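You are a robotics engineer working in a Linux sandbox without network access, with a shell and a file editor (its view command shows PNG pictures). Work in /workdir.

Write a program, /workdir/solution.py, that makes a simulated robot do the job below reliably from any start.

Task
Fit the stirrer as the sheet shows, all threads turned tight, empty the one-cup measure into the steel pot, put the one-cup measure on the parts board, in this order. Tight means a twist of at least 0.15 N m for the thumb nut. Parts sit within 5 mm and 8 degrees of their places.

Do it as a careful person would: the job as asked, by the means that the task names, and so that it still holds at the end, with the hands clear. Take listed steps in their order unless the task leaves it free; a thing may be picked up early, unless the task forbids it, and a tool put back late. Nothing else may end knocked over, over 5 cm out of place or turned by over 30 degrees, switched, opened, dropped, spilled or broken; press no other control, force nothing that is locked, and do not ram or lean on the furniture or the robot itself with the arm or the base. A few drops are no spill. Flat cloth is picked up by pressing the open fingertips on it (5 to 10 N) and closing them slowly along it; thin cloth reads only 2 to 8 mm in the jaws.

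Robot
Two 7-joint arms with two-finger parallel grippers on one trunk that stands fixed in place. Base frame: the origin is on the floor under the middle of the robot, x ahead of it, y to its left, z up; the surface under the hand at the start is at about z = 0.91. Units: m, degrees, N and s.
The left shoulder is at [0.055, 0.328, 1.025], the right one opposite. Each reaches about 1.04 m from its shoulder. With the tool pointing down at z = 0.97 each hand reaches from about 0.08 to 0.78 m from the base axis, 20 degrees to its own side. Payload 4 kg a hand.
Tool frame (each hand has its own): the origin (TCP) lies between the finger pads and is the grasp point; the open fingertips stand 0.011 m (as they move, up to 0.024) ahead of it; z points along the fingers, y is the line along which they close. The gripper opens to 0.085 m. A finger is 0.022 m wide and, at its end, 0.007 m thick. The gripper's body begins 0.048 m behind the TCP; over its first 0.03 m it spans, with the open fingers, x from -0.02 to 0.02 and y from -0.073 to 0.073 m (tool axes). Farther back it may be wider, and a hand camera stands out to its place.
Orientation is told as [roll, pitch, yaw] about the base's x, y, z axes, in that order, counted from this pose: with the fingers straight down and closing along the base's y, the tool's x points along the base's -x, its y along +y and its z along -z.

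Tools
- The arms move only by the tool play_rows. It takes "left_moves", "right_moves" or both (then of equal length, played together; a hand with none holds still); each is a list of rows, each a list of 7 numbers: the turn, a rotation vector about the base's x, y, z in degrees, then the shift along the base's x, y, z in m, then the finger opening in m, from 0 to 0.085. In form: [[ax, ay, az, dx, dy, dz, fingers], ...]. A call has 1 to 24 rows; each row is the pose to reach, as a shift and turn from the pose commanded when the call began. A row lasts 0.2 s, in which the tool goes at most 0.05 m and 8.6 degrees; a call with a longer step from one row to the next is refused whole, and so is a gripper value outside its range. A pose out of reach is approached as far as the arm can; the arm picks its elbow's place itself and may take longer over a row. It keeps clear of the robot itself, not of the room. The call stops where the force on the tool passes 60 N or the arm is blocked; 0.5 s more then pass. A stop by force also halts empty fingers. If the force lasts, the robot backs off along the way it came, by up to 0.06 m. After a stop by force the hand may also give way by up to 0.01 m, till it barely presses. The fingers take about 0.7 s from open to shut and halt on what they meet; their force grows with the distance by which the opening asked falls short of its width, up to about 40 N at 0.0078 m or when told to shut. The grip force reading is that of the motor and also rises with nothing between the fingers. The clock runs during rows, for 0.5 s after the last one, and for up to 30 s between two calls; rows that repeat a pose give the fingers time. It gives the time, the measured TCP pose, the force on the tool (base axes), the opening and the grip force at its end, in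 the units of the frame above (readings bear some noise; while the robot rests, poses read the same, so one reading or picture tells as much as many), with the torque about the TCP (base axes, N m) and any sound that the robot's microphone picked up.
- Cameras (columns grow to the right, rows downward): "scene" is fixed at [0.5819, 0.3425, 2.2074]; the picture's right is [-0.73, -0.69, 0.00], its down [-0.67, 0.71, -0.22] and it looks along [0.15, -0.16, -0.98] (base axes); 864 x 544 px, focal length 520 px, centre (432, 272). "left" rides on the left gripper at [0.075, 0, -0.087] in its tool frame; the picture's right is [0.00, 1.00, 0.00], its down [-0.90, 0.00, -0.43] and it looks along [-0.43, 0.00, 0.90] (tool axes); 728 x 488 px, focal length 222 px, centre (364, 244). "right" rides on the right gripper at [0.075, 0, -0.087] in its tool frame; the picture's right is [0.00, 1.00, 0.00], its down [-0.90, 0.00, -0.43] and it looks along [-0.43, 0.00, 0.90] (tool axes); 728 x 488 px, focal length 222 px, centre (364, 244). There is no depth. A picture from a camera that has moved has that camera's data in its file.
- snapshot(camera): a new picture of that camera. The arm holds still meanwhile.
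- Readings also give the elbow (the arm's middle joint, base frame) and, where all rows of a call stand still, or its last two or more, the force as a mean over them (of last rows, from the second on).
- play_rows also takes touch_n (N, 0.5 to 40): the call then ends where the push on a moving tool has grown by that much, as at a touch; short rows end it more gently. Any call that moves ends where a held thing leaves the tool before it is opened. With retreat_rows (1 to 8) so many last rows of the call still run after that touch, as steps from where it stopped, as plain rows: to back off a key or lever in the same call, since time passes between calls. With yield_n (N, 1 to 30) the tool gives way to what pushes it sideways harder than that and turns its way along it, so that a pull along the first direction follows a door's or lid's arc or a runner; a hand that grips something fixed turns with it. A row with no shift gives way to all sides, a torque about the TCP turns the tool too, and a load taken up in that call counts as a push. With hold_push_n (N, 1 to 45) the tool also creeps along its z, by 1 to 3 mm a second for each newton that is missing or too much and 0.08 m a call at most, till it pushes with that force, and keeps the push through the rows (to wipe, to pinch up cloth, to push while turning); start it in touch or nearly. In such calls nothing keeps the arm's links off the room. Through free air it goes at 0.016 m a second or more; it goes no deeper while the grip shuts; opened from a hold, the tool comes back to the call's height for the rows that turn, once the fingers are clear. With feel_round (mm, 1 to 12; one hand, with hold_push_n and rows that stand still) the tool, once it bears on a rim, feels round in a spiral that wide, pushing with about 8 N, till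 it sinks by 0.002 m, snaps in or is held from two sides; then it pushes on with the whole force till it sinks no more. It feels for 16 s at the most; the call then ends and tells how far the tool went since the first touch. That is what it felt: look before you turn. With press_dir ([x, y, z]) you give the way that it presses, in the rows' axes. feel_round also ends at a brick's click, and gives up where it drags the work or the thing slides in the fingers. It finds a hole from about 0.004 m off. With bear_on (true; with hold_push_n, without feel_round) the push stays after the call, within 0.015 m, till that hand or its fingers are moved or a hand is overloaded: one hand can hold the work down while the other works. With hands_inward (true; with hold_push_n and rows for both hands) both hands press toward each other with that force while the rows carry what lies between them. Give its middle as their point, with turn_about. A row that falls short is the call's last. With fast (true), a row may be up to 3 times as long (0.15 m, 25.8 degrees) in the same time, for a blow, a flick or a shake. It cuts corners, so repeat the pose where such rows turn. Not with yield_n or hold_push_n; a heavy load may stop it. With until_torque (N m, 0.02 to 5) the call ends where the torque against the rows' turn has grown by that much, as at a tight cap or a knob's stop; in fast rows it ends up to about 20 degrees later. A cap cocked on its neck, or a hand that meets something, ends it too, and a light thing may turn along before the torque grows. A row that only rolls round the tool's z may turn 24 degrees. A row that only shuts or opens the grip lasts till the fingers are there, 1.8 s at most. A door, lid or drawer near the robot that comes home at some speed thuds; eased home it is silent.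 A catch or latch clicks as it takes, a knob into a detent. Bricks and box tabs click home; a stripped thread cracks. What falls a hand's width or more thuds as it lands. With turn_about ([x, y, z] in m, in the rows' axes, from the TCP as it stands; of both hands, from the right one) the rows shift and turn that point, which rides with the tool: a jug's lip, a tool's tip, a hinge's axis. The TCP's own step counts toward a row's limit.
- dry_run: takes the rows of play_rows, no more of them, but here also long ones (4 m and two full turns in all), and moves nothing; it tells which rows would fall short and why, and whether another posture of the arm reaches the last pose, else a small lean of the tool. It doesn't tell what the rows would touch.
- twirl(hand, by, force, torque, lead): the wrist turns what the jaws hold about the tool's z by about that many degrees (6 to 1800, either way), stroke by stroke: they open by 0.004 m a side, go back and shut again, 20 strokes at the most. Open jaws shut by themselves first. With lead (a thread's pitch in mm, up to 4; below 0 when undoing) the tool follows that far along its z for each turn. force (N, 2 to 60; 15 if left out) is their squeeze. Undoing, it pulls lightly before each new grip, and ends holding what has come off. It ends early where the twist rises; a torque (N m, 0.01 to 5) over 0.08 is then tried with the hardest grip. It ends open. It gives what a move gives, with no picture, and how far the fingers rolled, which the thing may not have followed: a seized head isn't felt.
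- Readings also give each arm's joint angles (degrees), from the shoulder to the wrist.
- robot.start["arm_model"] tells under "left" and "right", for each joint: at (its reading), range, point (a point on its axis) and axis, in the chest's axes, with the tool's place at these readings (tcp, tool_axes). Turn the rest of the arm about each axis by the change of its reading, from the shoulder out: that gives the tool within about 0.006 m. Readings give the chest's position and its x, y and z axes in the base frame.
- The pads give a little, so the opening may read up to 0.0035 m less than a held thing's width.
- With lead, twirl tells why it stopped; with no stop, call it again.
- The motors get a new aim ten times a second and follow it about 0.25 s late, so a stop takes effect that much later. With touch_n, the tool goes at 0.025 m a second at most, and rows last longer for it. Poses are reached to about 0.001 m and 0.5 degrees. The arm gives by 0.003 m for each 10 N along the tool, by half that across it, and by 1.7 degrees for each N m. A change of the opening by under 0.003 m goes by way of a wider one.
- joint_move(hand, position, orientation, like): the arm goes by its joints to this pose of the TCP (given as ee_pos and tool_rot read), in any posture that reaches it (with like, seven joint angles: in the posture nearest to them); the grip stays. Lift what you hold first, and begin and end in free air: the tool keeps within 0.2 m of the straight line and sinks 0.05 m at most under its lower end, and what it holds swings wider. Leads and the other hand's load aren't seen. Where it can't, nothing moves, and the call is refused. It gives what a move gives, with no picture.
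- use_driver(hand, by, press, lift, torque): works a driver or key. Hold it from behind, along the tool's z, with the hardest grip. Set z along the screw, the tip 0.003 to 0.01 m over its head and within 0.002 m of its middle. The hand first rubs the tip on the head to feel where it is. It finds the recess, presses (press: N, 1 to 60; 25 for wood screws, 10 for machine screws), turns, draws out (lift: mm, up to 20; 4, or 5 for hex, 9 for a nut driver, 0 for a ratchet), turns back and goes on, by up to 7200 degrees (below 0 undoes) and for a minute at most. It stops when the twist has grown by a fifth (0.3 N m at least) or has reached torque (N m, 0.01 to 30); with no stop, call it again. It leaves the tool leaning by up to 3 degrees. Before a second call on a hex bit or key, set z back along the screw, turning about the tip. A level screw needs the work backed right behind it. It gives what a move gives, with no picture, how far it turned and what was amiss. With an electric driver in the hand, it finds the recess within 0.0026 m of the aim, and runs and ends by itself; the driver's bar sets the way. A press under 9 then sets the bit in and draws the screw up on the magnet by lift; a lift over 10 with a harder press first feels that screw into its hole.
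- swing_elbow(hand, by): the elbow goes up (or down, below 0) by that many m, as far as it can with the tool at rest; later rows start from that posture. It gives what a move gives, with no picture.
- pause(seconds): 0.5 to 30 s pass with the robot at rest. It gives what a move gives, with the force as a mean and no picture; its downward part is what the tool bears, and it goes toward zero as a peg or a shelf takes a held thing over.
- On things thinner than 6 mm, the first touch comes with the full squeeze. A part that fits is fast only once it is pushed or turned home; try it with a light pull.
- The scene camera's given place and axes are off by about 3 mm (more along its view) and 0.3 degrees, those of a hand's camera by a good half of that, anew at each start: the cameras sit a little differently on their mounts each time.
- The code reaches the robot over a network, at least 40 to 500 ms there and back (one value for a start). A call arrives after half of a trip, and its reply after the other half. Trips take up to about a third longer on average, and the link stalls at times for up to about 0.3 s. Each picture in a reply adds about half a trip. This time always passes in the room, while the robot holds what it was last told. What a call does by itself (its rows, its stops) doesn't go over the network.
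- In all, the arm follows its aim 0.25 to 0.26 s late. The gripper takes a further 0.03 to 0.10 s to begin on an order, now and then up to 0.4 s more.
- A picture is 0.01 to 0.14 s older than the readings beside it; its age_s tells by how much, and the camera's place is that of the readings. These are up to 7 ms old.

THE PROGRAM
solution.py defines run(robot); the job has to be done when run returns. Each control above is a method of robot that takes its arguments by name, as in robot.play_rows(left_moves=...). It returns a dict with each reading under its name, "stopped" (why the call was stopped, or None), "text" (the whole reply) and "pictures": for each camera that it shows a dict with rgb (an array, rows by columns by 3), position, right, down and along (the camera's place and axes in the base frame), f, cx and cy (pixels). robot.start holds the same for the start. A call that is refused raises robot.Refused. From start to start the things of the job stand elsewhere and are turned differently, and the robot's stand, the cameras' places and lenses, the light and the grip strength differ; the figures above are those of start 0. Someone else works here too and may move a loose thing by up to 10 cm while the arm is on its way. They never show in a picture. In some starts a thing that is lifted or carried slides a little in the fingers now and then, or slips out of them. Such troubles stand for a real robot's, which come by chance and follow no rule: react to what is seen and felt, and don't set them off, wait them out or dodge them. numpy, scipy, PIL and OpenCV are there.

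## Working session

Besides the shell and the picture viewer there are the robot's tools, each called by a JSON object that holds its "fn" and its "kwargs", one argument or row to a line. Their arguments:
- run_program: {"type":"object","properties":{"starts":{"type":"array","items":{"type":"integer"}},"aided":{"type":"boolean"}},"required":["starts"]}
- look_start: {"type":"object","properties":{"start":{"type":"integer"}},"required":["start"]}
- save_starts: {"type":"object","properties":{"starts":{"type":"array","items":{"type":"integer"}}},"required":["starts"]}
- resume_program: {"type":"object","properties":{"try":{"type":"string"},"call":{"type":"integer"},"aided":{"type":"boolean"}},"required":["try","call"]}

Start 0 reads:
t: 0.0
left_ee_pos: [0.3737, 0.3352, 1.1295]
left_tool_rot: [0.0, -0.1, 0.0]
left_ft_force: [0.5, 0.6, -0.2]
left_wrist_torque: [0.01, 0.0, 0.01]
left_gripper_width: 0.085
left_finger_force: 0.0
left_joint angles: [-106.4, -14.5, -83.4, 89.8, -14.5, 91.8, -157.2]
left_elbow: [0.0818, 0.2187, 1.4306]
right_ee_pos: [0.3735, -0.3357, 1.129]
right_tool_rot: [0.1, 0.0, 0.0]
right_ft_force: [0.5, 0.2, 1.1]
right_wrist_torque: [-0.01, 0.0, 0.02]
right_gripper_width: 0.0853
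right_finger_force: 0.1
right_joint angles: [-108.3, -18.8, -79.3, 89.9, -18.5, 93.6, -151.7]
right_elbow: [0.0924, -0.1919, 1.4231]
chest position: [-0.0003, 0.0001, 1.0248]
chest axes: [[1.0, 0.0, 0.0], [0.0, 1.0, 0.0], [0.0, 0.0, 1.0]]
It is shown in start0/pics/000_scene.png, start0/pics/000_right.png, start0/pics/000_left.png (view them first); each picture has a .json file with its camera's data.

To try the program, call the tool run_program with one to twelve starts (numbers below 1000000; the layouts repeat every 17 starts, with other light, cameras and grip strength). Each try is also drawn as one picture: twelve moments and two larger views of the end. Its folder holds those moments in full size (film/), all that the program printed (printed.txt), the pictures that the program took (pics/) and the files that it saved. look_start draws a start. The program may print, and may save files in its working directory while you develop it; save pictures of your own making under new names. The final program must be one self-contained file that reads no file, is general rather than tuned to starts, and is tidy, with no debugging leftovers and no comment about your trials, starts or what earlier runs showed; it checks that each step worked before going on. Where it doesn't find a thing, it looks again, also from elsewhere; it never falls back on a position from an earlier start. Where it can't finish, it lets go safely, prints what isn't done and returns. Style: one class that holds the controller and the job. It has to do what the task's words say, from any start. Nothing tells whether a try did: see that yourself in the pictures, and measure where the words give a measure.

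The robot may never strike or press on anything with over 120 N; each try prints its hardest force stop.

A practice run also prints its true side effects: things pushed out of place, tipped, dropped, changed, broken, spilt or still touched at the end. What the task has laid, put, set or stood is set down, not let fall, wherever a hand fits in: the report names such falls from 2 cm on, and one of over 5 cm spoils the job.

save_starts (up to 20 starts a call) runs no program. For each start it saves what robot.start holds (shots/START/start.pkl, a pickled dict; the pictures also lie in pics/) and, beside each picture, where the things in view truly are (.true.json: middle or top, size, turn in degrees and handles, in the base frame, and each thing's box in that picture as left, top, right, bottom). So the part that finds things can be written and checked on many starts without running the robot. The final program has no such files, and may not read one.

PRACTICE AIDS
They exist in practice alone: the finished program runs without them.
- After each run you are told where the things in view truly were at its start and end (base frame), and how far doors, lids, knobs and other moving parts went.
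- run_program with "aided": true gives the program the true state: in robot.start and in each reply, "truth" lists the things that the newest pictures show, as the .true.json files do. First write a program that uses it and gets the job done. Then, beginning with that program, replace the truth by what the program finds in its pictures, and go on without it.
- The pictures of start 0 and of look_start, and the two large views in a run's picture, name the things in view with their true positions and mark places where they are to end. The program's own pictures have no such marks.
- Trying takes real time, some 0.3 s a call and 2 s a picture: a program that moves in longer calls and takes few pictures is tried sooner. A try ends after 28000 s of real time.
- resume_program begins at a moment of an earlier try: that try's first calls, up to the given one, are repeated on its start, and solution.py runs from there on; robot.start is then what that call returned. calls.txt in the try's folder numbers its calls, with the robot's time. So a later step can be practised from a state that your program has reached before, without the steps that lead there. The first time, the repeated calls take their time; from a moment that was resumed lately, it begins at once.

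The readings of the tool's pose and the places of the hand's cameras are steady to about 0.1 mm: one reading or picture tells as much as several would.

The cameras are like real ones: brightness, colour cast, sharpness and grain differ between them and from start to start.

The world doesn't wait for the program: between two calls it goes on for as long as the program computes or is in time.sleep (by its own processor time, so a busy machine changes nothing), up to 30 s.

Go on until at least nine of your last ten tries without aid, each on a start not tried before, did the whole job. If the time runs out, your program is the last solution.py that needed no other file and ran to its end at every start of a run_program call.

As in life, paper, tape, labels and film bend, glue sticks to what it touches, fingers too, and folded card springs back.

```bash
cd /workdir; ls -laR . | head -50; cat start0/pics/*.json; nproc; free -g; python3 -V; pip list 2>/dev/null
```

```text
.:
total 16
drwxr-xr-x  4 agent agent 4096 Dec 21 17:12 .
drwxr-xr-x 22 root  root  4096 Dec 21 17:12 ..
drwxr-xr-x  2 agent agent 4096 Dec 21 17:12 pics
drwxr-xr-x  3 agent agent 4096 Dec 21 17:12 start0

./pics:
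total 8
drwxr-xr-x 2 agent agent 4096 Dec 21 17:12 .
drwxr-xr-x 4 agent agent 4096 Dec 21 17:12 ..

./start0:
total 12
drwxr-xr-x 3 agent agent 4096 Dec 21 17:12 .
drwxr-xr-x 4 agent agent 4096 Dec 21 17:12 ..
drwxr-xr-x 2 agent agent 4096 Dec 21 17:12 pics

./start0/pics:
total 1568
drwxr-xr-x 2 agent agent   4096 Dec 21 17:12 .
drwxr-xr-x 3 agent agent   4096 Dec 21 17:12 ..
-rw-r--r-- 1 agent agent    196 Jan  1  1970 000_left.json
-rw-r--r-- 1 agent agent 464886 Jan  1  1970 000_left.png
-rw-r--r-- 1 agent agent    193 Jan  1  1970 000_right.json
-rw-r--r-- 1 agent agent 411348 Jan  1  1970 000_right.png
-rw-r--r-- 1 agent agent    198 Jan  1  1970 000_scene.json
-rw-r--r-- 1 agent agent 703426 Jan  1  1970 000_scene.png
{"position": [0.2984, 0.3351, 1.2167], "right": [-0.0014, 1.0, -0.0004], "down": [0.9026, 0.0014, 0.4306], "along": [0.4306, 0.0003, -0.9026], "f": 222.2, "cx": 364.0, "cy": 244.0, "age_s": 0.041}{"position": [0.2985, -0.3351, 1.2165], "right": [-0.0015, 1.0, 0.0008], "down": [0.9033, 0.0011, 0.429], "along": [0.429, 0.0014, -0.9033], "f": 222.2, "cx": 364.0, "cy": 244.0, "age_s": 0.05}{"position": [0.5819, 0.3425, 2.2074], "right": [-0.7252, -0.6886, 0.0], "down": [-0.6721, 0.7079, -0.217], "along": [0.1494, -0.1574, -0.9762], "f": 519.8, "cx": 432.0, "cy": 272.0, "age_s": 0.075}2
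               total        used        free      shared  buff/cache   available
Mem:               3           0           3           0           0           3
Swap:              0           0           0
Python 3.13.15
```

View /workdir/start0/pics/000_scene.png

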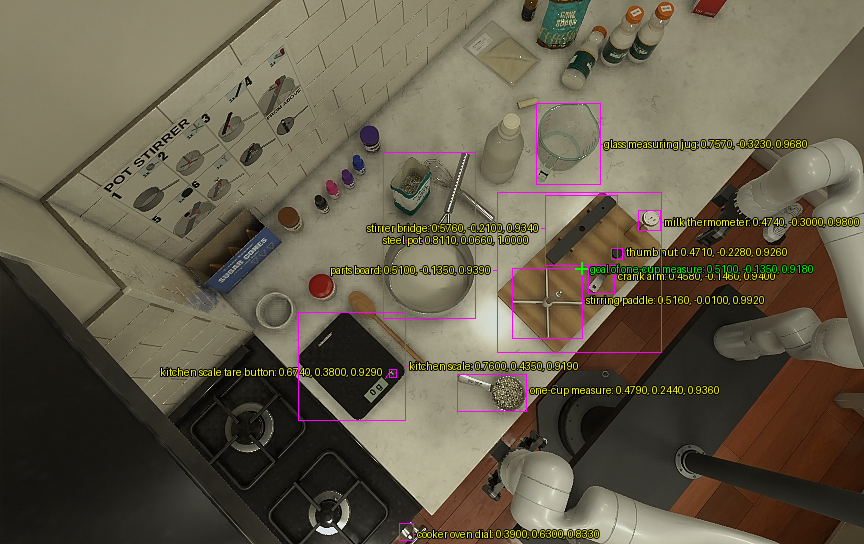

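View /workdir/start0/pics/000_left.png

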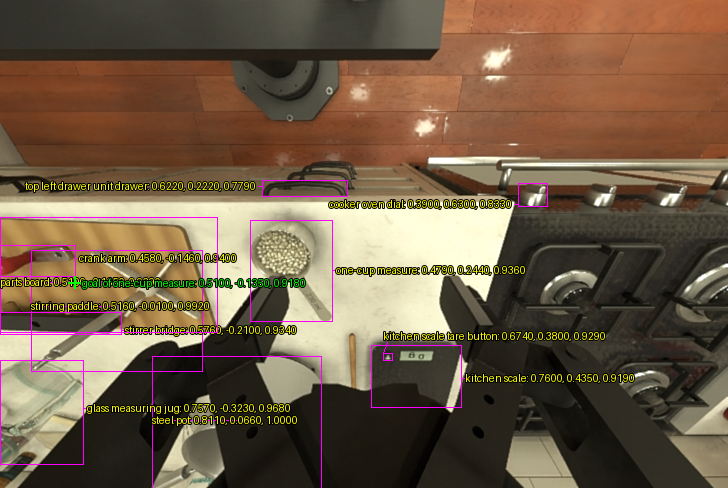

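View /workdir/start0/pics/000_right.png

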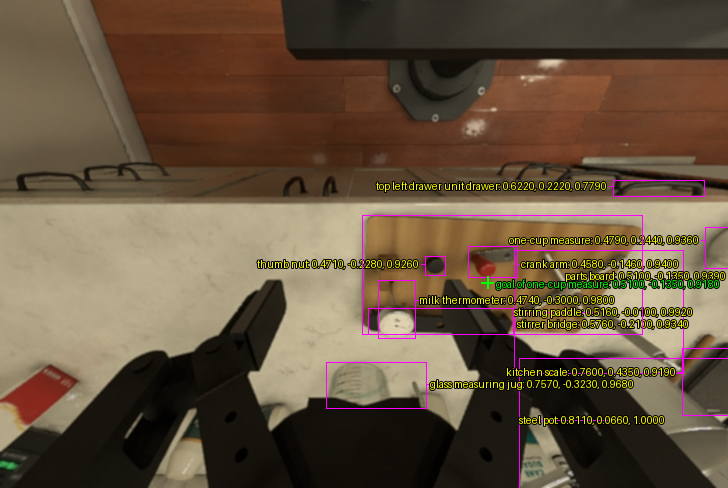

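{"fn": "save_starts", "kwargs": {
  "starts": [0,1,2,3,4,5,6,7,8,9,10,11,12,13,14,15,16]
}}

```text
shots/0: start.pkl, pics/000_scene.true.json, pics/000_right.true.json, pics/000_left.true.json
shots/1: start.pkl, pics/000_scene.true.json, pics/000_right.true.json, pics/000_left.true.json
shots/2: start.pkl, pics/000_scene.true.json, pics/000_right.true.json, pics/000_left.true.json
shots/3: start.pkl, pics/000_scene.true.json, pics/000_right.true.json, pics/000_left.true.json
shots/4: start.pkl, pics/000_scene.true.json, pics/000_right.true.json, pics/000_left.true.json
shots/5: start.pkl, pics/000_scene.true.json, pics/000_right.true.json, pics/000_left.true.json
shots/6: start.pkl, pics/000_scene.true.json, pics/000_right.true.json, pics/000_left.true.json
shots/7: start.pkl, pics/000_scene.true.json, pics/000_right.true.json, pics/000_left.true.json
shots/8: start.pkl, pics/000_scene.true.json, pics/000_right.true.json, pics/000_left.true.json
shots/9: start.pkl, pics/000_scene.true.json, pics/000_right.true.json, pics/000_left.true.json
shots/10: start.pkl, pics/000_scene.true.json, pics/000_right.true.json, pics/000_left.true.json
shots/11: start.pkl, pics/000_scene.true.json, pics/000_right.true.json, pics/000_left.true.json
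shots/12: start.pkl, pics/000_scene.true.json, pics/000_right.true.json, pics/000_left.true.json
shots/13: start.pkl, pics/000_scene.true.json, pics/000_right.true.json, pics/000_left.true.json
shots/14: start.pkl, pics/000_scene.true.json, pics/000_right.true.json, pics/000_left.true.json
shots/15: start.pkl, pics/000_scene.true.json, pics/000_right.true.json, pics/000_left.true.json
shots/16: start.pkl, pics/000_scene.true.json, pics/000_right.true.json, pics/000_left.true.json
```

```bash
cd /workdir; python3 -c "
import numpy, scipy, cv2, PIL; print(numpy.__version__, scipy.__version__, cv2.__version__, PIL.__version__)
"; python3 -c "import matplotlib" ; python3 -c "import torch"; python3 -c "import sklearn"; which gcc
```

```text
2.3.5 1.16.1 4.12.0 12.3.0Traceback (most recent call last):
  File "<string>", line 1, in <module>
    import matplotlib
ModuleNotFoundError: No module named 'matplotlib'
Traceback (most recent call last):
  File "<string>", line 1, in <module>
    import torch
ModuleNotFoundError: No module named 'torch'
Traceback (most recent call last):
  File "<string>", line 1, in <module>
    import sklearn
ModuleNotFoundError: No module named 'sklearn'
which: no gcc in (/usr/local/sbin:/usr/local/bin:/usr/sbin:/usr/bin:/sbin:/bin)
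```

```bash
cd /workdir; ls shots/0 shots/0/pics; cat shots/0/pics/000_scene.true.json; echo; python3 -c "
import pickle
d=pickle.load(open('shots/0/start.pkl','rb'))
for k,v in d.items():
    if k=='pictures':
        for c,p in v.items(): print(c,{a:(b if a!='rgb' else b.shape) for a,b in p.items()})
    else: print(k,v)
"
python3 -c "
from PIL import Image
im=Image.open('shots/0/pics/000_scene.png')
im.crop((80,20,340,260)).resize((1300,1200),Image.LANCZOS).save('/tmp/a.png')
im.crop((370,130,690,430)).resize((1280,1200),Image.LANCZOS).save('/tmp/b.png')
"
```

```text
shots/0:
pics
start.pkl

shots/0/pics:
000_left.json
000_left.png
000_left.true.json
000_right.json
000_right.png
000_right.true.json
000_scene.json
000_scene.png
000_scene.true.json
{"time_s": 0.0, "things": [{"name": "stirring paddle", "centre": [0.516, -0.01, 0.992], "size": [0.174, 0.174, 0.148], "yaw": -48.0, "tilt": 0, "foot_top_z": [0.918, 1.066], "box": [512, 268, 582, 338]}, {"name": "stirrer bridge", "centre": [0.576, -0.21, 0.934], "size": [0.236, 0.034, 0.02], "yaw": -93.0, "tilt": 0, "foot_top_z": [0.924, 0.944], "box": [545, 195, 617, 265]}, {"name": "crank arm", "centre": [0.458, -0.146, 0.94], "size": [0.069, 0.025, 0.044], "yaw": -85.0, "tilt": 0, "foot_top_z": [0.918, 0.962], "box": [588, 265, 614, 293]}, {"name": "milk thermometer", "centre": [0.474, -0.3, 0.98], "size": [0.038, 0.038, 0.124], "yaw": -93.0, "tilt": 2, "foot_top_z": [0.917, 1.043], "box": [638, 210, 660, 230]}, {"name": "thumb nut", "centre": [0.471, -0.228, 0.926], "size": [0.026, 0.026, 0.016], "yaw": -93.0, "tilt": 0, "foot_top_z": [0.918, 0.934], "box": [611, 248, 622, 259]}, {"name": "one-cup measure", "centre": [0.479, 0.244, 0.936], "size": [0.165, 0.078, 0.052], "yaw": 26.0, "tilt": 0, "foot_top_z": [0.91, 0.962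], "handles": [[0.523, 0.265, 0.96]], "box": [457, 374, 526, 411]}, {"name": "steel pot", "centre": [0.811, 0.066, 1.0], "size": [0.397, 0.205, 0.144], "yaw": -64.0, "tilt": 0, "foot_top_z": [0.928, 1.072], "box": [383, 152, 475, 318]}, {"name": "parts board", "top": [0.51, -0.135, 0.918], "size": [0.4, 0.21], "yaw": -93.0}, {"name": "parts board", "centre": [0.51, -0.135, 0.939], "size": [0.4, 0.21, 0.058], "yaw": -93.0, "tilt": 0, "foot_top_z": [0.91, 0.968], "box": [497, 192, 661, 352]}, {"name": "kitchen scale tare button", "centre": [0.674, 0.38, 0.929], "handles": [[0.674, 0.38, 0.931]], "moves": "slides", "axis": [0.0, 0.0, -1.0], "now": -0.0, "shut_open": [0.0, 0.002], "box": [389, 369, 396, 377]}, {"name": "cooker oven dial", "centre": [0.39, 0.63, 0.833], "handles": [[0.39, 0.63, 0.833]], "moves": "turns", "axis": [1.0, 0.0, 0.0], "pivot": [0.404, 0.63, 0.833], "now": 0.0, "shut_open": [0.0, 260.0], "box": [399, 523, 413, 540]}, {"name": "glass measuring jug", "centre": [0.757, -0.323, 0.968], "size": [0.2, 0.152, 0.116], "yaw": -78.0, "tilt": 0, "foot_top_z": [0.91, 1.026], "box": [536, 103, 600, 184]}, {"name": "top left drawer unit drawer", "centre": [0.622, 0.222, 0.779], "handles": [[0.375, 0.222, 0.797]], "moves": "slides", "axis": [-1.0, 0.0, 0.0], "now": 0.0, "shut_open": [0.0, 0.475]}, {"name": "kitchen scale", "centre": [0.76, 0.435, 0.919], "size": [0.17, 0.22, 0.018], "yaw": -90.0, "tilt": 0, "foot_top_z": [0.91, 0.928], "box": [298, 312, 405, 420]}]}
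stopped None
text t: 0.0
left_ee_pos: [0.3737, 0.3352, 1.1295]
left_tool_rot: [0.0, -0.1, 0.0]
left_ft_force: [0.5, 0.6, -0.2]
left_wrist_torque: [0.01, 0.0, 0.01]
left_gripper_width: 0.085
left_finger_force: 0.0
left_joint angles: [-106.4, -14.5, -83.4, 89.8, -14.5, 91.8, -157.2]
left_elbow: [0.0818, 0.2187, 1.4306]
right_ee_pos: [0.3735, -0.3357, 1.129]
right_tool_rot: [0.1, 0.0, 0.0]
right_ft_force: [0.5, 0.2, 1.1]
right_wrist_torque: [-0.01, 0.0, 0.02]
right_gripper_width: 0.0853
right_finger_force: 0.1
right_joint angles: [-108.3, -18.8, -79.3, 89.9, -18.5, 93.6, -151.7]
right_elbow: [0.0924, -0.1919, 1.4231]
chest position: [-0.0003, 0.0001, 1.0248]
chest axes: [[1.0, 0.0, 0.0], [0.0, 1.0, 0.0], [0.0, 0.0, 1.0]]
t 0.0
left_ee_pos [0.3737, 0.3352, 1.1295]
left_tool_rot [0.0, -0.1, 0.0]
left_ft_force [0.5, 0.6, -0.2]
left_wrist_torque [0.01, 0.0, 0.01]
left_gripper_width 0.085
left_finger_force 0.0
left_joint angles [-106.4, -14.5, -83.4, 89.8, -14.5, 91.8, -157.2]
left_elbow [0.0818, 0.2187, 1.4306]
right_ee_pos [0.3735, -0.3357, 1.129]
right_tool_rot [0.1, 0.0, 0.0]
right_ft_force [0.5, 0.2, 1.1]
right_wrist_torque [-0.01, 0.0, 0.02]
right_gripper_width 0.0853
right_finger_force 0.1
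right_joint angles [-108.3, -18.8, -79.3, 89.9, -18.5, 93.6, -151.7]
right_elbow [0.0924, -0.1919, 1.4231]
chest position [-0.0003, 0.0001, 1.0248]
chest axes [[1.0, 0.0, 0.0], [0.0, 1.0, 0.0], [0.0, 0.0, 1.0]]
scene {'position': array([0.5819, 0.3425, 2.2074]), 'right': array([-0.7252, -0.6886,  0.    ]), 'down': array([-0.6721,  0.7079, -0.217 ]), 'along': array([ 0.1494, -0.1574, -0.9762]), 'f': 519.8, 'cx': 432.0, 'cy': 272.0, 'age_s': 0.075, 'rgb': (544, 864, 3)}
right {'position': array([ 0.2985, -0.3351,  1.2165]), 'right': array([-1.5e-03,  1.0e+00,  8.0e-04]), 'down': array([0.9033, 0.0011, 0.429 ]), 'along': array([ 0.429 ,  0.0014, -0.9033]), 'f': 222.2, 'cx': 364.0, 'cy': 244.0, 'age_s': 0.05, 'rgb': (488, 728, 3)}
left {'position': array([0.2984, 0.3351, 1.2167]), 'right': array([-1.4e-03,  1.0e+00, -4.0e-04]), 'down': array([0.9026, 0.0014, 0.4306]), 'along': array([ 4.306e-01,  3.000e-04, -9.026e-01]), 'f': 222.2, 'cx': 364.0, 'cy': 244.0, 'age_s': 0.041, 'rgb': (488, 728, 3)}
arm_model {'left': {'at': [-106.37, -14.53, -83.36, 89.83, -14.46, 91.75, -157.23], 'range': [[-175.0, 175.0], [-126.0, 126.0], [-175.0, 175.0], [2.0, 145.0], [-175.0, 175.0], [-117.0, 117.0], [-175.0, 175.0]], 'point': [[0.06, 0.33, -0.1284], [0.0548, 0.3285, 0.0], [0.0636, 0.2761, 0.2037], [0.0809, 0.2197, 0.4057], [0.2755, 0.2946, 0.4108], [0.3732, 0.3354, 0.4142], [0.3735, 0.3353, 0.2467]], 'axis': [[0.0, 0.0, -1.0], [-0.9595, -0.2818, 0.0], [0.0707, -0.2407, 0.968], [-0.3819, 0.89, 0.2492], [0.9217, 0.3866, 0.0319], [-0.3868, 0.9222, -0.0004], [0.0014, 0.0001, -1.0]], 'slides': [False, False, False, False, False, False, False], 'tcp': [0.3737, 0.3353, 0.1047], 'tool_axes': [[-1.0, 0.0003, -0.0014], [0.0003, 1.0, 0.0001], [0.0014, 0.0001, -1.0]]}, 'right': {'at': [-108.3, -18.76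, -79.33, 89.88, -18.53, 93.58, -151.65], 'range': [[-175.0, 175.0], [-126.0, 126.0], [-175.0, 175.0], [2.0, 145.0], [-175.0, 175.0], [-117.0, 117.0], [-175.0, 175.0]], 'point': [[0.06, -0.33, -0.1284], [0.0549, -0.3283, 0.0], [0.0701, -0.2621, 0.1992], [0.0943, -0.1926, 0.3964], [0.2803, -0.2862, 0.4072], [0.3734, -0.3363, 0.4137], [0.3735, -0.3359, 0.2463]], 'axis': [[0.0, 0.0, 1.0], [0.9494, -0.314, 0.0], [-0.101, -0.3054, -0.9469], [0.468, 0.8253, -0.3161], [-0.8781, 0.4744, -0.0616], [0.4753, 0.8799, 0.0011], [0.0003, -0.0014, 1.0]], 'slides': [False, False, False, False, False, False, False], 'tcp': [0.3734, -0.3357, 0.1042], 'tool_axes': [[-1.0, 0.0005, 0.0003], [0.0005, 1.0, 0.0014], [-0.0003, 0.0014, -1.0]]}}
```

View /tmp/a.png

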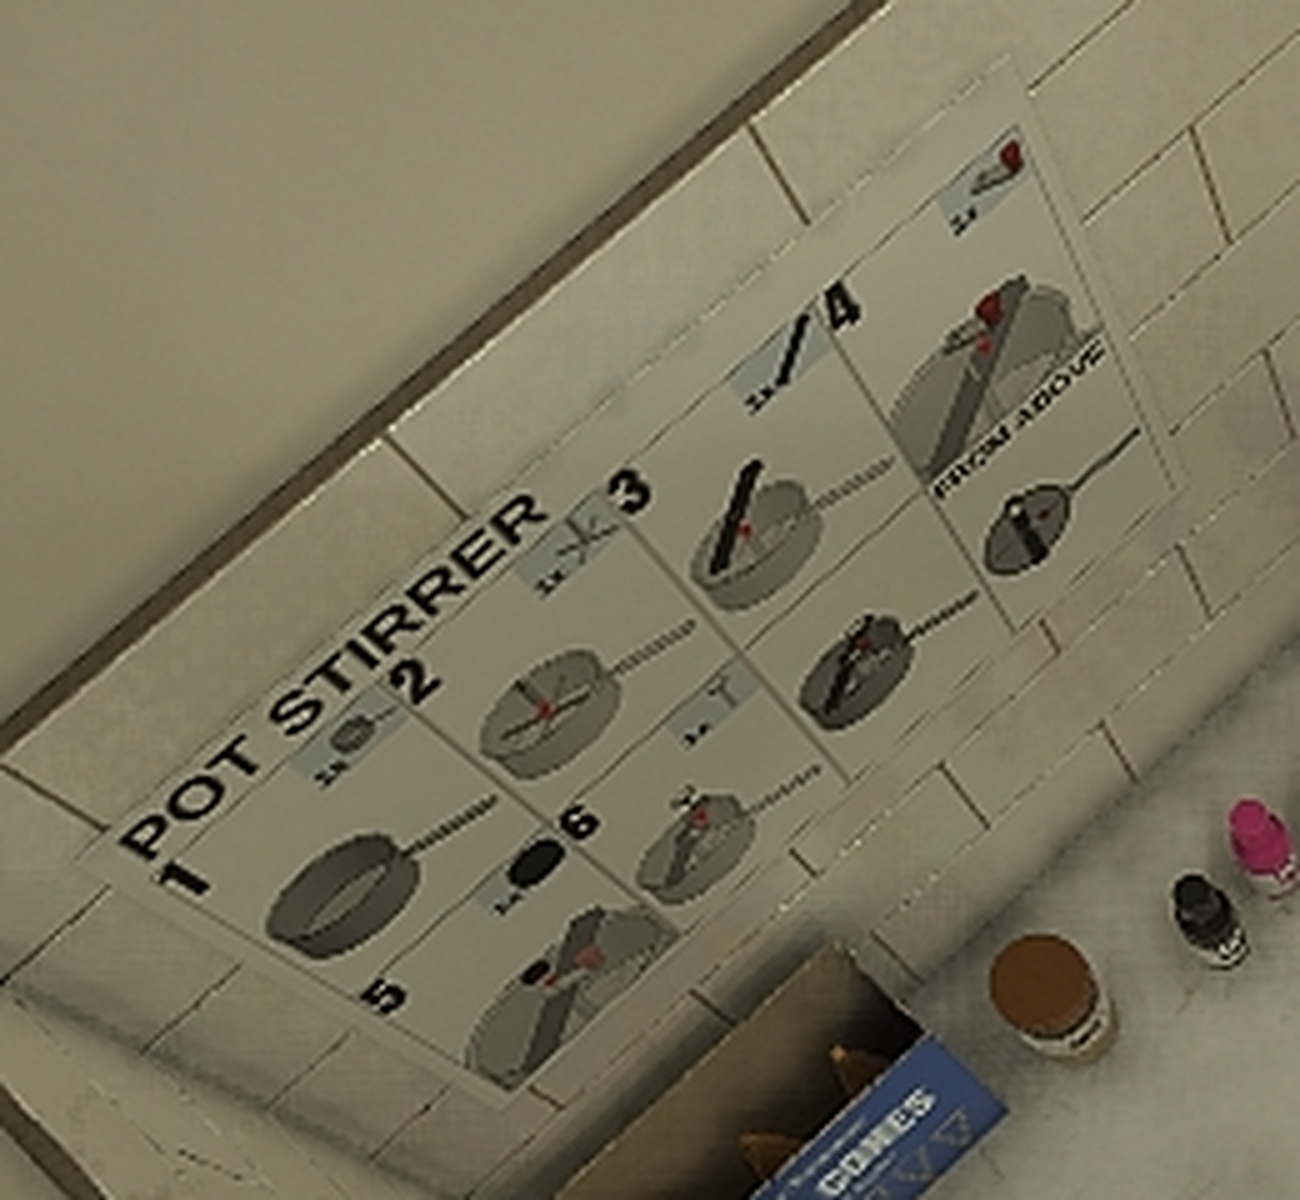

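View /tmp/b.png

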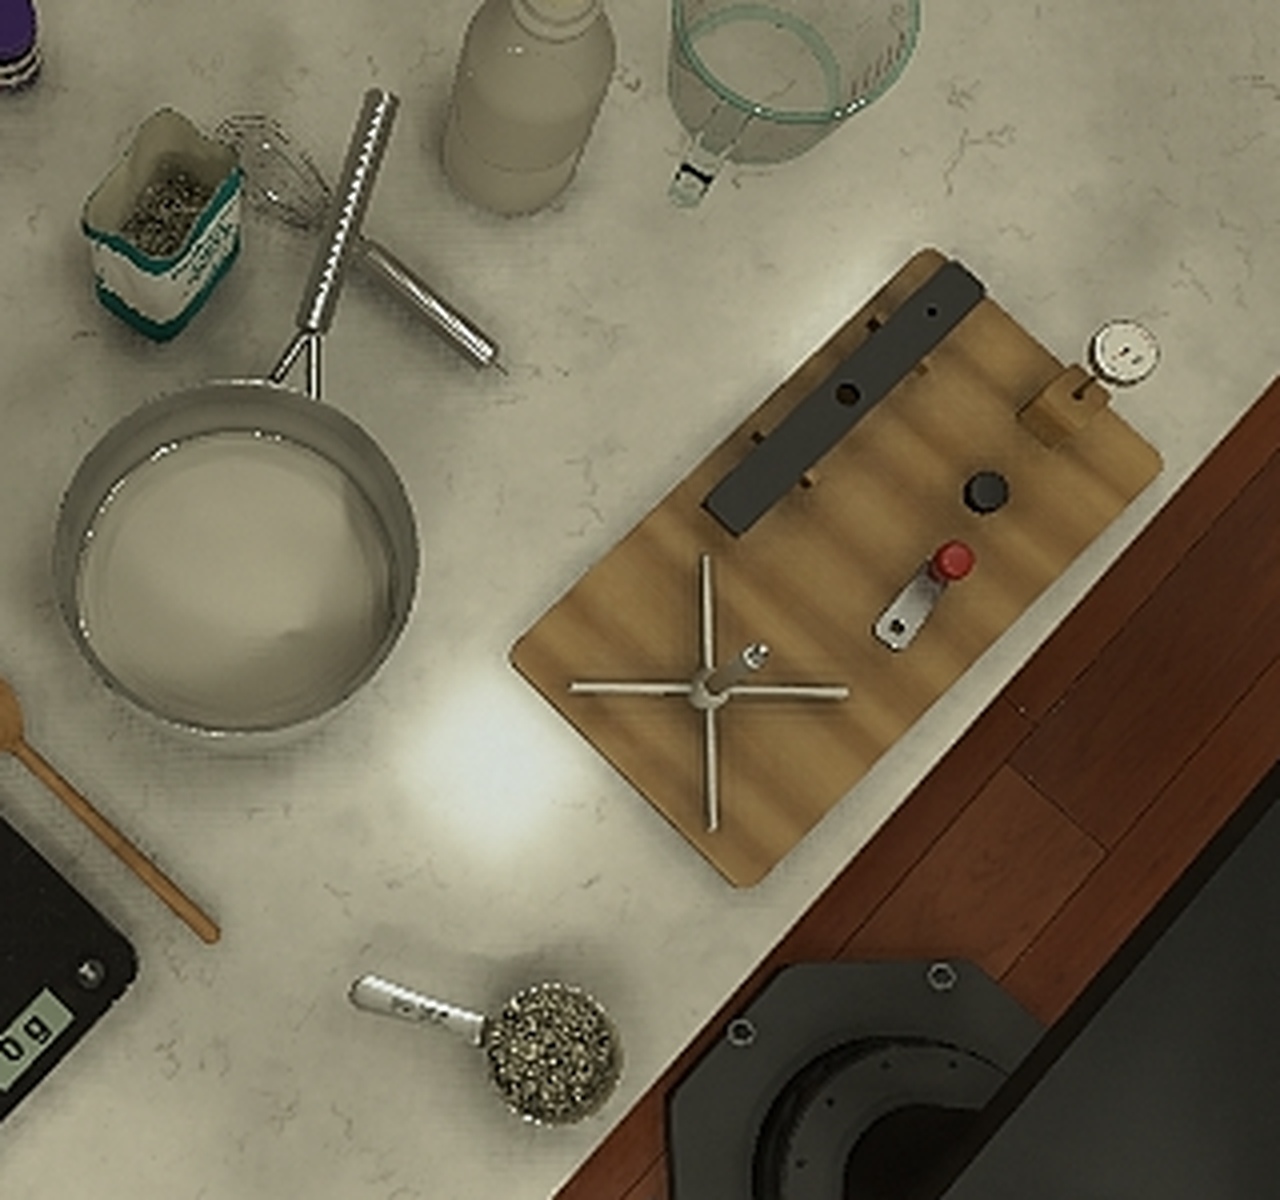

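```bash
cd /workdir; python3 -c "
from PIL import Image, ImageDraw
for k,rng in enumerate([range(1,7),range(7,13),range(13,17)]):
    W=Image.new('RGB',(864*2,544*3))
    for j,i in enumerate(rng):
        im=Image.open(f'shots/{i}/pics/000_scene.png').convert('RGB'); ImageDraw.Draw(im).text((5,5),str(i),fill=(255,0,0))
        W.paste(im,((j%2)*864,(j//2)*544))
    W.save(f'/tmp/m{k}.png')
"
python3 -c "
import json,pickle
for i in range(17):
    d=json.load(open(f'shots/{i}/pics/000_scene.true.json'))
    s=pickle.load(open(f'shots/{i}/start.pkl','rb'))
    print(i, s['pictures']['scene']['position'], s['pictures']['scene']['f'], s['left_ee_pos'], s['right_ee_pos'], s['chest position'])
    for t in d['things']:
        if t['name'] in ('stirring paddle','stirrer bridge','crank arm','milk thermometer','thumb nut','one-cup measure','steel pot') or 'top' in t:
            print('   ',t['name'][:12],t.get('centre',t.get('top')),t['size'],t['yaw'])
"
```

```text
0 [0.5819 0.3425 2.2074] 519.8 [0.3737, 0.3352, 1.1295] [0.3735, -0.3357, 1.129] [-0.0003, 0.0001, 1.0248]
    stirring pad [0.516, -0.01, 0.992] [0.174, 0.174, 0.148] -48.0
    stirrer brid [0.576, -0.21, 0.934] [0.236, 0.034, 0.02] -93.0
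    crank arm [0.458, -0.146, 0.94] [0.069, 0.025, 0.044] -85.0
    milk thermom [0.474, -0.3, 0.98] [0.038, 0.038, 0.124] -93.0
    thumb nut [0.471, -0.228, 0.926] [0.026, 0.026, 0.016] -93.0
    one-cup meas [0.479, 0.244, 0.936] [0.165, 0.078, 0.052] 26.0
    steel pot [0.811, 0.066, 1.0] [0.397, 0.205, 0.144] -64.0
    parts board [0.51, -0.135, 0.918] [0.4, 0.21] -93.0
1 [0.5401 0.4276 2.2155] 501.1 [0.3737, 0.3352, 1.1294] [0.3734, -0.3353, 1.129] [-0.0, -0.0001, 1.0248]
    stirring pad [0.522, 0.064, 0.992] [0.174, 0.174, 0.148] -45.0
    stirrer brid [0.593, -0.133, 0.934] [0.236, 0.034, 0.02] -90.0
    crank arm [0.471, -0.075, 0.94] [0.069, 0.025, 0.044] -82.0
    milk thermom [0.495, -0.228, 0.98] [0.038, 0.038, 0.124] -90.0
    thumb nut [0.488, -0.157, 0.926] [0.026, 0.026, 0.016] -90.0
    one-cup meas [0.497, 0.315, 0.936] [0.165, 0.078, 0.052] -14.0
    steel pot [0.811, 0.166, 1.0] [0.397, 0.205, 0.144] -64.0
    parts board [0.523, -0.061, 0.918] [0.4, 0.21] -90.0
2 [0.5485 0.3406 2.1985] 561.3 [0.3734, 0.3355, 1.1294] [0.3734, -0.3357, 1.129] [0.0, -0.0002, 1.0249]
    stirring pad [0.563, -0.041, 0.992] [0.174, 0.174, 0.148] -46.0
    stirrer brid [0.628, -0.239, 0.934] [0.236, 0.034, 0.02] -91.0
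    crank arm [0.508, -0.178, 0.94] [0.069, 0.025, 0.044] -83.0
    milk thermom [0.528, -0.332, 0.98] [0.038, 0.038, 0.124] -91.0
    thumb nut [0.523, -0.26, 0.926] [0.026, 0.026, 0.016] -91.0
    one-cup meas [0.565, 0.212, 0.936] [0.165, 0.078, 0.052] 77.0
    steel pot [0.861, 0.066, 1.0] [0.397, 0.205, 0.144] -64.0
    parts board [0.56, -0.166, 0.918] [0.4, 0.21] -91.0
3 [0.7589 0.3866 2.1969] 636.1 [0.3737, 0.3354, 1.1296] [0.3736, -0.3355, 1.1292] [0.0, 0.0, 1.0249]
    stirring pad [0.512, -0.023, 0.992] [0.174, 0.174, 0.148] -43.0
    stirrer brid [0.588, -0.218, 0.934] [0.236, 0.034, 0.02] -88.0
    crank arm [0.465, -0.163, 0.94] [0.069, 0.025, 0.044] -80.0
    milk thermom [0.492, -0.315, 0.98] [0.038, 0.038, 0.124] -88.0
    thumb nut [0.484, -0.244, 0.926] [0.026, 0.026, 0.016] -88.0
    one-cup meas [0.497, 0.212, 0.936] [0.165, 0.078, 0.052] 174.0
    steel pot [0.811, 0.066, 1.0] [0.397, 0.205, 0.144] -64.0
    parts board [0.516, -0.148, 0.918] [0.4, 0.21] -88.0
4 [ 0.5666 -0.3347  2.1845] 511.9 [0.3737, 0.3353, 1.1294] [0.3734, -0.3357, 1.1292] [0.0, -0.0001, 1.0247]
    stirring pad [0.412, 0.014, 0.992] [0.174, 0.174, 0.148] -42.0
    stirrer brid [0.494, -0.179, 0.934] [0.236, 0.034, 0.02] -87.0
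    crank arm [0.369, -0.128, 0.94] [0.069, 0.025, 0.044] -79.0
    milk thermom [0.401, -0.279, 0.98] [0.038, 0.038, 0.124] -87.0
    thumb nut [0.391, -0.208, 0.926] [0.026, 0.026, 0.016] -87.0
    one-cup meas [0.396, 0.307, 0.936] [0.165, 0.078, 0.052] 159.0
    steel pot [0.711, 0.116, 1.0] [0.397, 0.205, 0.144] -64.0
    parts board [0.42, -0.111, 0.918] [0.4, 0.21] -87.0
5 [ 0.3463 -0.0961  2.2253] 434.1 [0.3734, 0.3354, 1.1292] [0.374, -0.3354, 1.1292] [0.0, -0.0001, 1.0246]
    stirring pad [0.469, 0.163, 0.992] [0.174, 0.174, 0.148] -41.0
    stirrer brid [0.551, -0.029, 0.934] [0.236, 0.034, 0.02] -86.0
    crank arm [0.426, 0.022, 0.94] [0.069, 0.025, 0.044] -78.0
    milk thermom [0.459, -0.13, 0.98] [0.038, 0.038, 0.124] -86.0
    thumb nut [0.448, -0.059, 0.926] [0.026, 0.026, 0.016] -86.0
    one-cup meas [0.456, 0.379, 0.936] [0.165, 0.078, 0.052] -165.0
    steel pot [0.761, 0.216, 1.0] [0.397, 0.205, 0.144] -64.0
    parts board [0.477, 0.038, 0.918] [0.4, 0.21] -86.0
6 [0.5918 0.3883 2.236 ] 577.4 [0.3741, 0.3354, 1.1292] [0.3735, -0.3357, 1.1291] [0.0001, -0.0001, 1.0247]
    stirring pad [0.47, 0.031, 0.992] [0.174, 0.174, 0.148] -42.0
    stirrer brid [0.549, -0.163, 0.934] [0.236, 0.034, 0.02] -87.0
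    crank arm [0.424, -0.109, 0.94] [0.069, 0.025, 0.044] -79.0
    milk thermom [0.454, -0.262, 0.98] [0.038, 0.038, 0.124] -87.0
    thumb nut [0.445, -0.19, 0.926] [0.026, 0.026, 0.016] -87.0
    one-cup meas [0.459, 0.221, 0.936] [0.165, 0.078, 0.052] -5.0
    steel pot [0.761, 0.166, 1.0] [0.397, 0.205, 0.144] -64.0
    parts board [0.475, -0.094, 0.918] [0.4, 0.21] -87.0
7 [ 0.4094 -0.2314  2.2103] 447.4 [0.3737, 0.3353, 1.1295] [0.3733, -0.3353, 1.1291] [0.0002, -0.0001, 1.0247]
    stirring pad [0.403, 0.083, 0.992] [0.174, 0.174, 0.148] -45.0
    stirrer brid [0.473, -0.114, 0.934] [0.236, 0.034, 0.02] -90.0
    crank arm [0.351, -0.055, 0.94] [0.069, 0.025, 0.044] -82.0
    milk thermom [0.374, -0.209, 0.98] [0.038, 0.038, 0.124] -90.0
    thumb nut [0.368, -0.137, 0.926] [0.026, 0.026, 0.016] -90.0
    one-cup meas [0.404, 0.341, 0.936] [0.165, 0.078, 0.052] 68.0
    steel pot [0.711, 0.116, 1.0] [0.397, 0.205, 0.144] -64.0
    parts board [0.403, -0.042, 0.918] [0.4, 0.21] -90.0
8 [0.6978 0.3048 2.2172] 629.9 [0.374, 0.3352, 1.1293] [0.3742, -0.3353, 1.1294] [0.0, -0.0001, 1.0248]
    stirring pad [0.452, -0.109, 0.992] [0.174, 0.174, 0.148] -44.0
    stirrer brid [0.525, -0.305, 0.934] [0.236, 0.034, 0.02] -89.0
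    crank arm [0.403, -0.248, 0.94] [0.069, 0.025, 0.044] -81.0
    milk thermom [0.428, -0.401, 0.98] [0.038, 0.038, 0.124] -89.0
    thumb nut [0.421, -0.329, 0.926] [0.026, 0.026, 0.016] -89.0
    one-cup meas [0.469, 0.145, 0.936] [0.165, 0.078, 0.052] 15.0
    steel pot [0.761, 0.016, 1.0] [0.397, 0.205, 0.144] -64.0
    parts board [0.454, -0.234, 0.918] [0.4, 0.21] -89.0
9 [0.4537 0.4708 2.1946] 567.4 [0.3739, 0.3353, 1.1293] [0.3733, -0.3355, 1.1292] [-0.0001, -0.0001, 1.0247]
    stirring pad [0.465, 0.077, 0.992] [0.174, 0.174, 0.148] -42.0
    stirrer brid [0.545, -0.116, 0.934] [0.236, 0.034, 0.02] -87.0
    crank arm [0.421, -0.064, 0.94] [0.069, 0.025, 0.044] -79.0
    milk thermom [0.451, -0.216, 0.98] [0.038, 0.038, 0.124] -87.0
    thumb nut [0.441, -0.145, 0.926] [0.026, 0.026, 0.016] -87.0
    one-cup meas [0.481, 0.32, 0.936] [0.165, 0.078, 0.052] -128.0
    steel pot [0.761, 0.166, 1.0] [0.397, 0.205, 0.144] -64.0
    parts board [0.472, -0.048, 0.918] [0.4, 0.21] -87.0
10 [ 0.3729 -0.2562  2.18  ] 431.4 [0.3739, 0.3352, 1.1294] [0.3734, -0.3357, 1.1292] [-0.0001, 0.0001, 1.0248]
    stirring pad [0.459, 0.025, 0.992] [0.174, 0.174, 0.148] -44.0
    stirrer brid [0.531, -0.172, 0.934] [0.236, 0.034, 0.02] -89.0
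    crank arm [0.408, -0.114, 0.94] [0.069, 0.025, 0.044] -81.0
    milk thermom [0.433, -0.267, 0.98] [0.038, 0.038, 0.124] -89.0
    thumb nut [0.426, -0.196, 0.926] [0.026, 0.026, 0.016] -89.0
    one-cup meas [0.437, 0.307, 0.936] [0.165, 0.078, 0.052] 25.0
    steel pot [0.761, 0.116, 1.0] [0.397, 0.205, 0.144] -64.0
    parts board [0.46, -0.1, 0.918] [0.4, 0.21] -89.0
11 [0.7281 0.5425 2.2121] 630.5 [0.3734, 0.3355, 1.1293] [0.374, -0.3355, 1.1294] [-0.0, 0.0001, 1.0248]
    stirring pad [0.524, 0.161, 0.992] [0.174, 0.174, 0.148] -43.0
    stirrer brid [0.6, -0.034, 0.934] [0.236, 0.034, 0.02] -88.0
    crank arm [0.476, 0.022, 0.94] [0.069, 0.025, 0.044] -80.0
    milk thermom [0.504, -0.131, 0.98] [0.038, 0.038, 0.124] -88.0
    thumb nut [0.495, -0.06, 0.926] [0.026, 0.026, 0.016] -88.0
    one-cup meas [0.524, 0.437, 0.936] [0.165, 0.078, 0.052] 112.0
    steel pot [0.811, 0.216, 1.0] [0.397, 0.205, 0.144] -64.0
    parts board [0.528, 0.036, 0.918] [0.4, 0.21] -88.0
12 [0.5894 0.404  2.2125] 573.0 [0.3737, 0.3353, 1.1294] [0.3738, -0.3353, 1.1296] [-0.0, 0.0001, 1.0249]
    stirring pad [0.461, -0.002, 0.992] [0.174, 0.174, 0.148] -43.0
    stirrer brid [0.536, -0.197, 0.934] [0.236, 0.034, 0.02] -88.0
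    crank arm [0.413, -0.142, 0.94] [0.069, 0.025, 0.044] -80.0
    milk thermom [0.441, -0.294, 0.98] [0.038, 0.038, 0.124] -88.0
    thumb nut [0.432, -0.223, 0.926] [0.026, 0.026, 0.016] -88.0
    one-cup meas [0.441, 0.224, 0.936] [0.165, 0.078, 0.052] -10.0
    steel pot [0.761, 0.116, 1.0] [0.397, 0.205, 0.144] -64.0
    parts board [0.465, -0.127, 0.918] [0.4, 0.21] -88.0
13 [0.5538 0.4092 2.2356] 571.4 [0.3737, 0.3355, 1.129] [0.3735, -0.3355, 1.1292] [-0.0, -0.0, 1.0249]
    stirring pad [0.458, 0.064, 0.992] [0.174, 0.174, 0.148] -46.0
    stirrer brid [0.525, -0.134, 0.934] [0.236, 0.034, 0.02] -91.0
    crank arm [0.404, -0.073, 0.94] [0.069, 0.025, 0.044] -83.0
    milk thermom [0.425, -0.227, 0.98] [0.038, 0.038, 0.124] -91.0
    thumb nut [0.42, -0.155, 0.926] [0.026, 0.026, 0.016] -91.0
    one-cup meas [0.5, 0.33, 0.936] [0.165, 0.078, 0.052] 89.0
    steel pot [0.761, 0.166, 1.0] [0.397, 0.205, 0.144] -64.0
    parts board [0.456, -0.061, 0.918] [0.4, 0.21] -91.0
14 [0.7297 0.1118 2.2561] 525.2 [0.3736, 0.3354, 1.1293] [0.3739, -0.3353, 1.1293] [-0.0002, -0.0001, 1.025]
    stirring pad [0.511, -0.099, 0.992] [0.174, 0.174, 0.148] -46.0
    stirrer brid [0.576, -0.298, 0.934] [0.236, 0.034, 0.02] -91.0
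    crank arm [0.455, -0.236, 0.94] [0.069, 0.025, 0.044] -83.0
    milk thermom [0.475, -0.39, 0.98] [0.038, 0.038, 0.124] -91.0
    thumb nut [0.47, -0.318, 0.926] [0.026, 0.026, 0.016] -91.0
    one-cup meas [0.53, 0.211, 0.936] [0.165, 0.078, 0.052] -120.0
    steel pot [0.811, 0.016, 1.0] [0.397, 0.205, 0.144] -64.0
    parts board [0.508, -0.224, 0.918] [0.4, 0.21] -91.0
15 [0.4063 0.2896 2.1699] 476.9 [0.3736, 0.3354, 1.1294] [0.3735, -0.3354, 1.1294] [-0.0001, 0.0, 1.0247]
    stirring pad [0.562, -0.033, 0.992] [0.174, 0.174, 0.148] -43.0
    stirrer brid [0.638, -0.228, 0.934] [0.236, 0.034, 0.02] -88.0
    crank arm [0.514, -0.173, 0.94] [0.069, 0.025, 0.044] -80.0
    milk thermom [0.542, -0.326, 0.98] [0.038, 0.038, 0.124] -88.0
    thumb nut [0.534, -0.254, 0.926] [0.026, 0.026, 0.016] -88.0
    one-cup meas [0.552, 0.246, 0.936] [0.165, 0.078, 0.052] -134.0
    steel pot [0.861, 0.066, 1.0] [0.397, 0.205, 0.144] -64.0
    parts board [0.566, -0.158, 0.918] [0.4, 0.21] -88.0
16 [0.5642 0.464  2.2075] 535.4 [0.3738, 0.3353, 1.1294] [0.3734, -0.3356, 1.1291] [-0.0, -0.0001, 1.0249]
    stirring pad [0.553, 0.043, 0.992] [0.174, 0.174, 0.148] -45.0
    stirrer brid [0.625, -0.153, 0.934] [0.236, 0.034, 0.02] -90.0
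    crank arm [0.503, -0.095, 0.94] [0.069, 0.025, 0.044] -82.0
    milk thermom [0.527, -0.248, 0.98] [0.038, 0.038, 0.124] -90.0
    thumb nut [0.52, -0.177, 0.926] [0.026, 0.026, 0.016] -90.0
    one-cup meas [0.555, 0.357, 0.936] [0.165, 0.078, 0.052] -129.0
    steel pot [0.861, 0.166, 1.0] [0.397, 0.205, 0.144] -64.0
    parts board [0.554, -0.082, 0.918] [0.4, 0.21] -90.0
```

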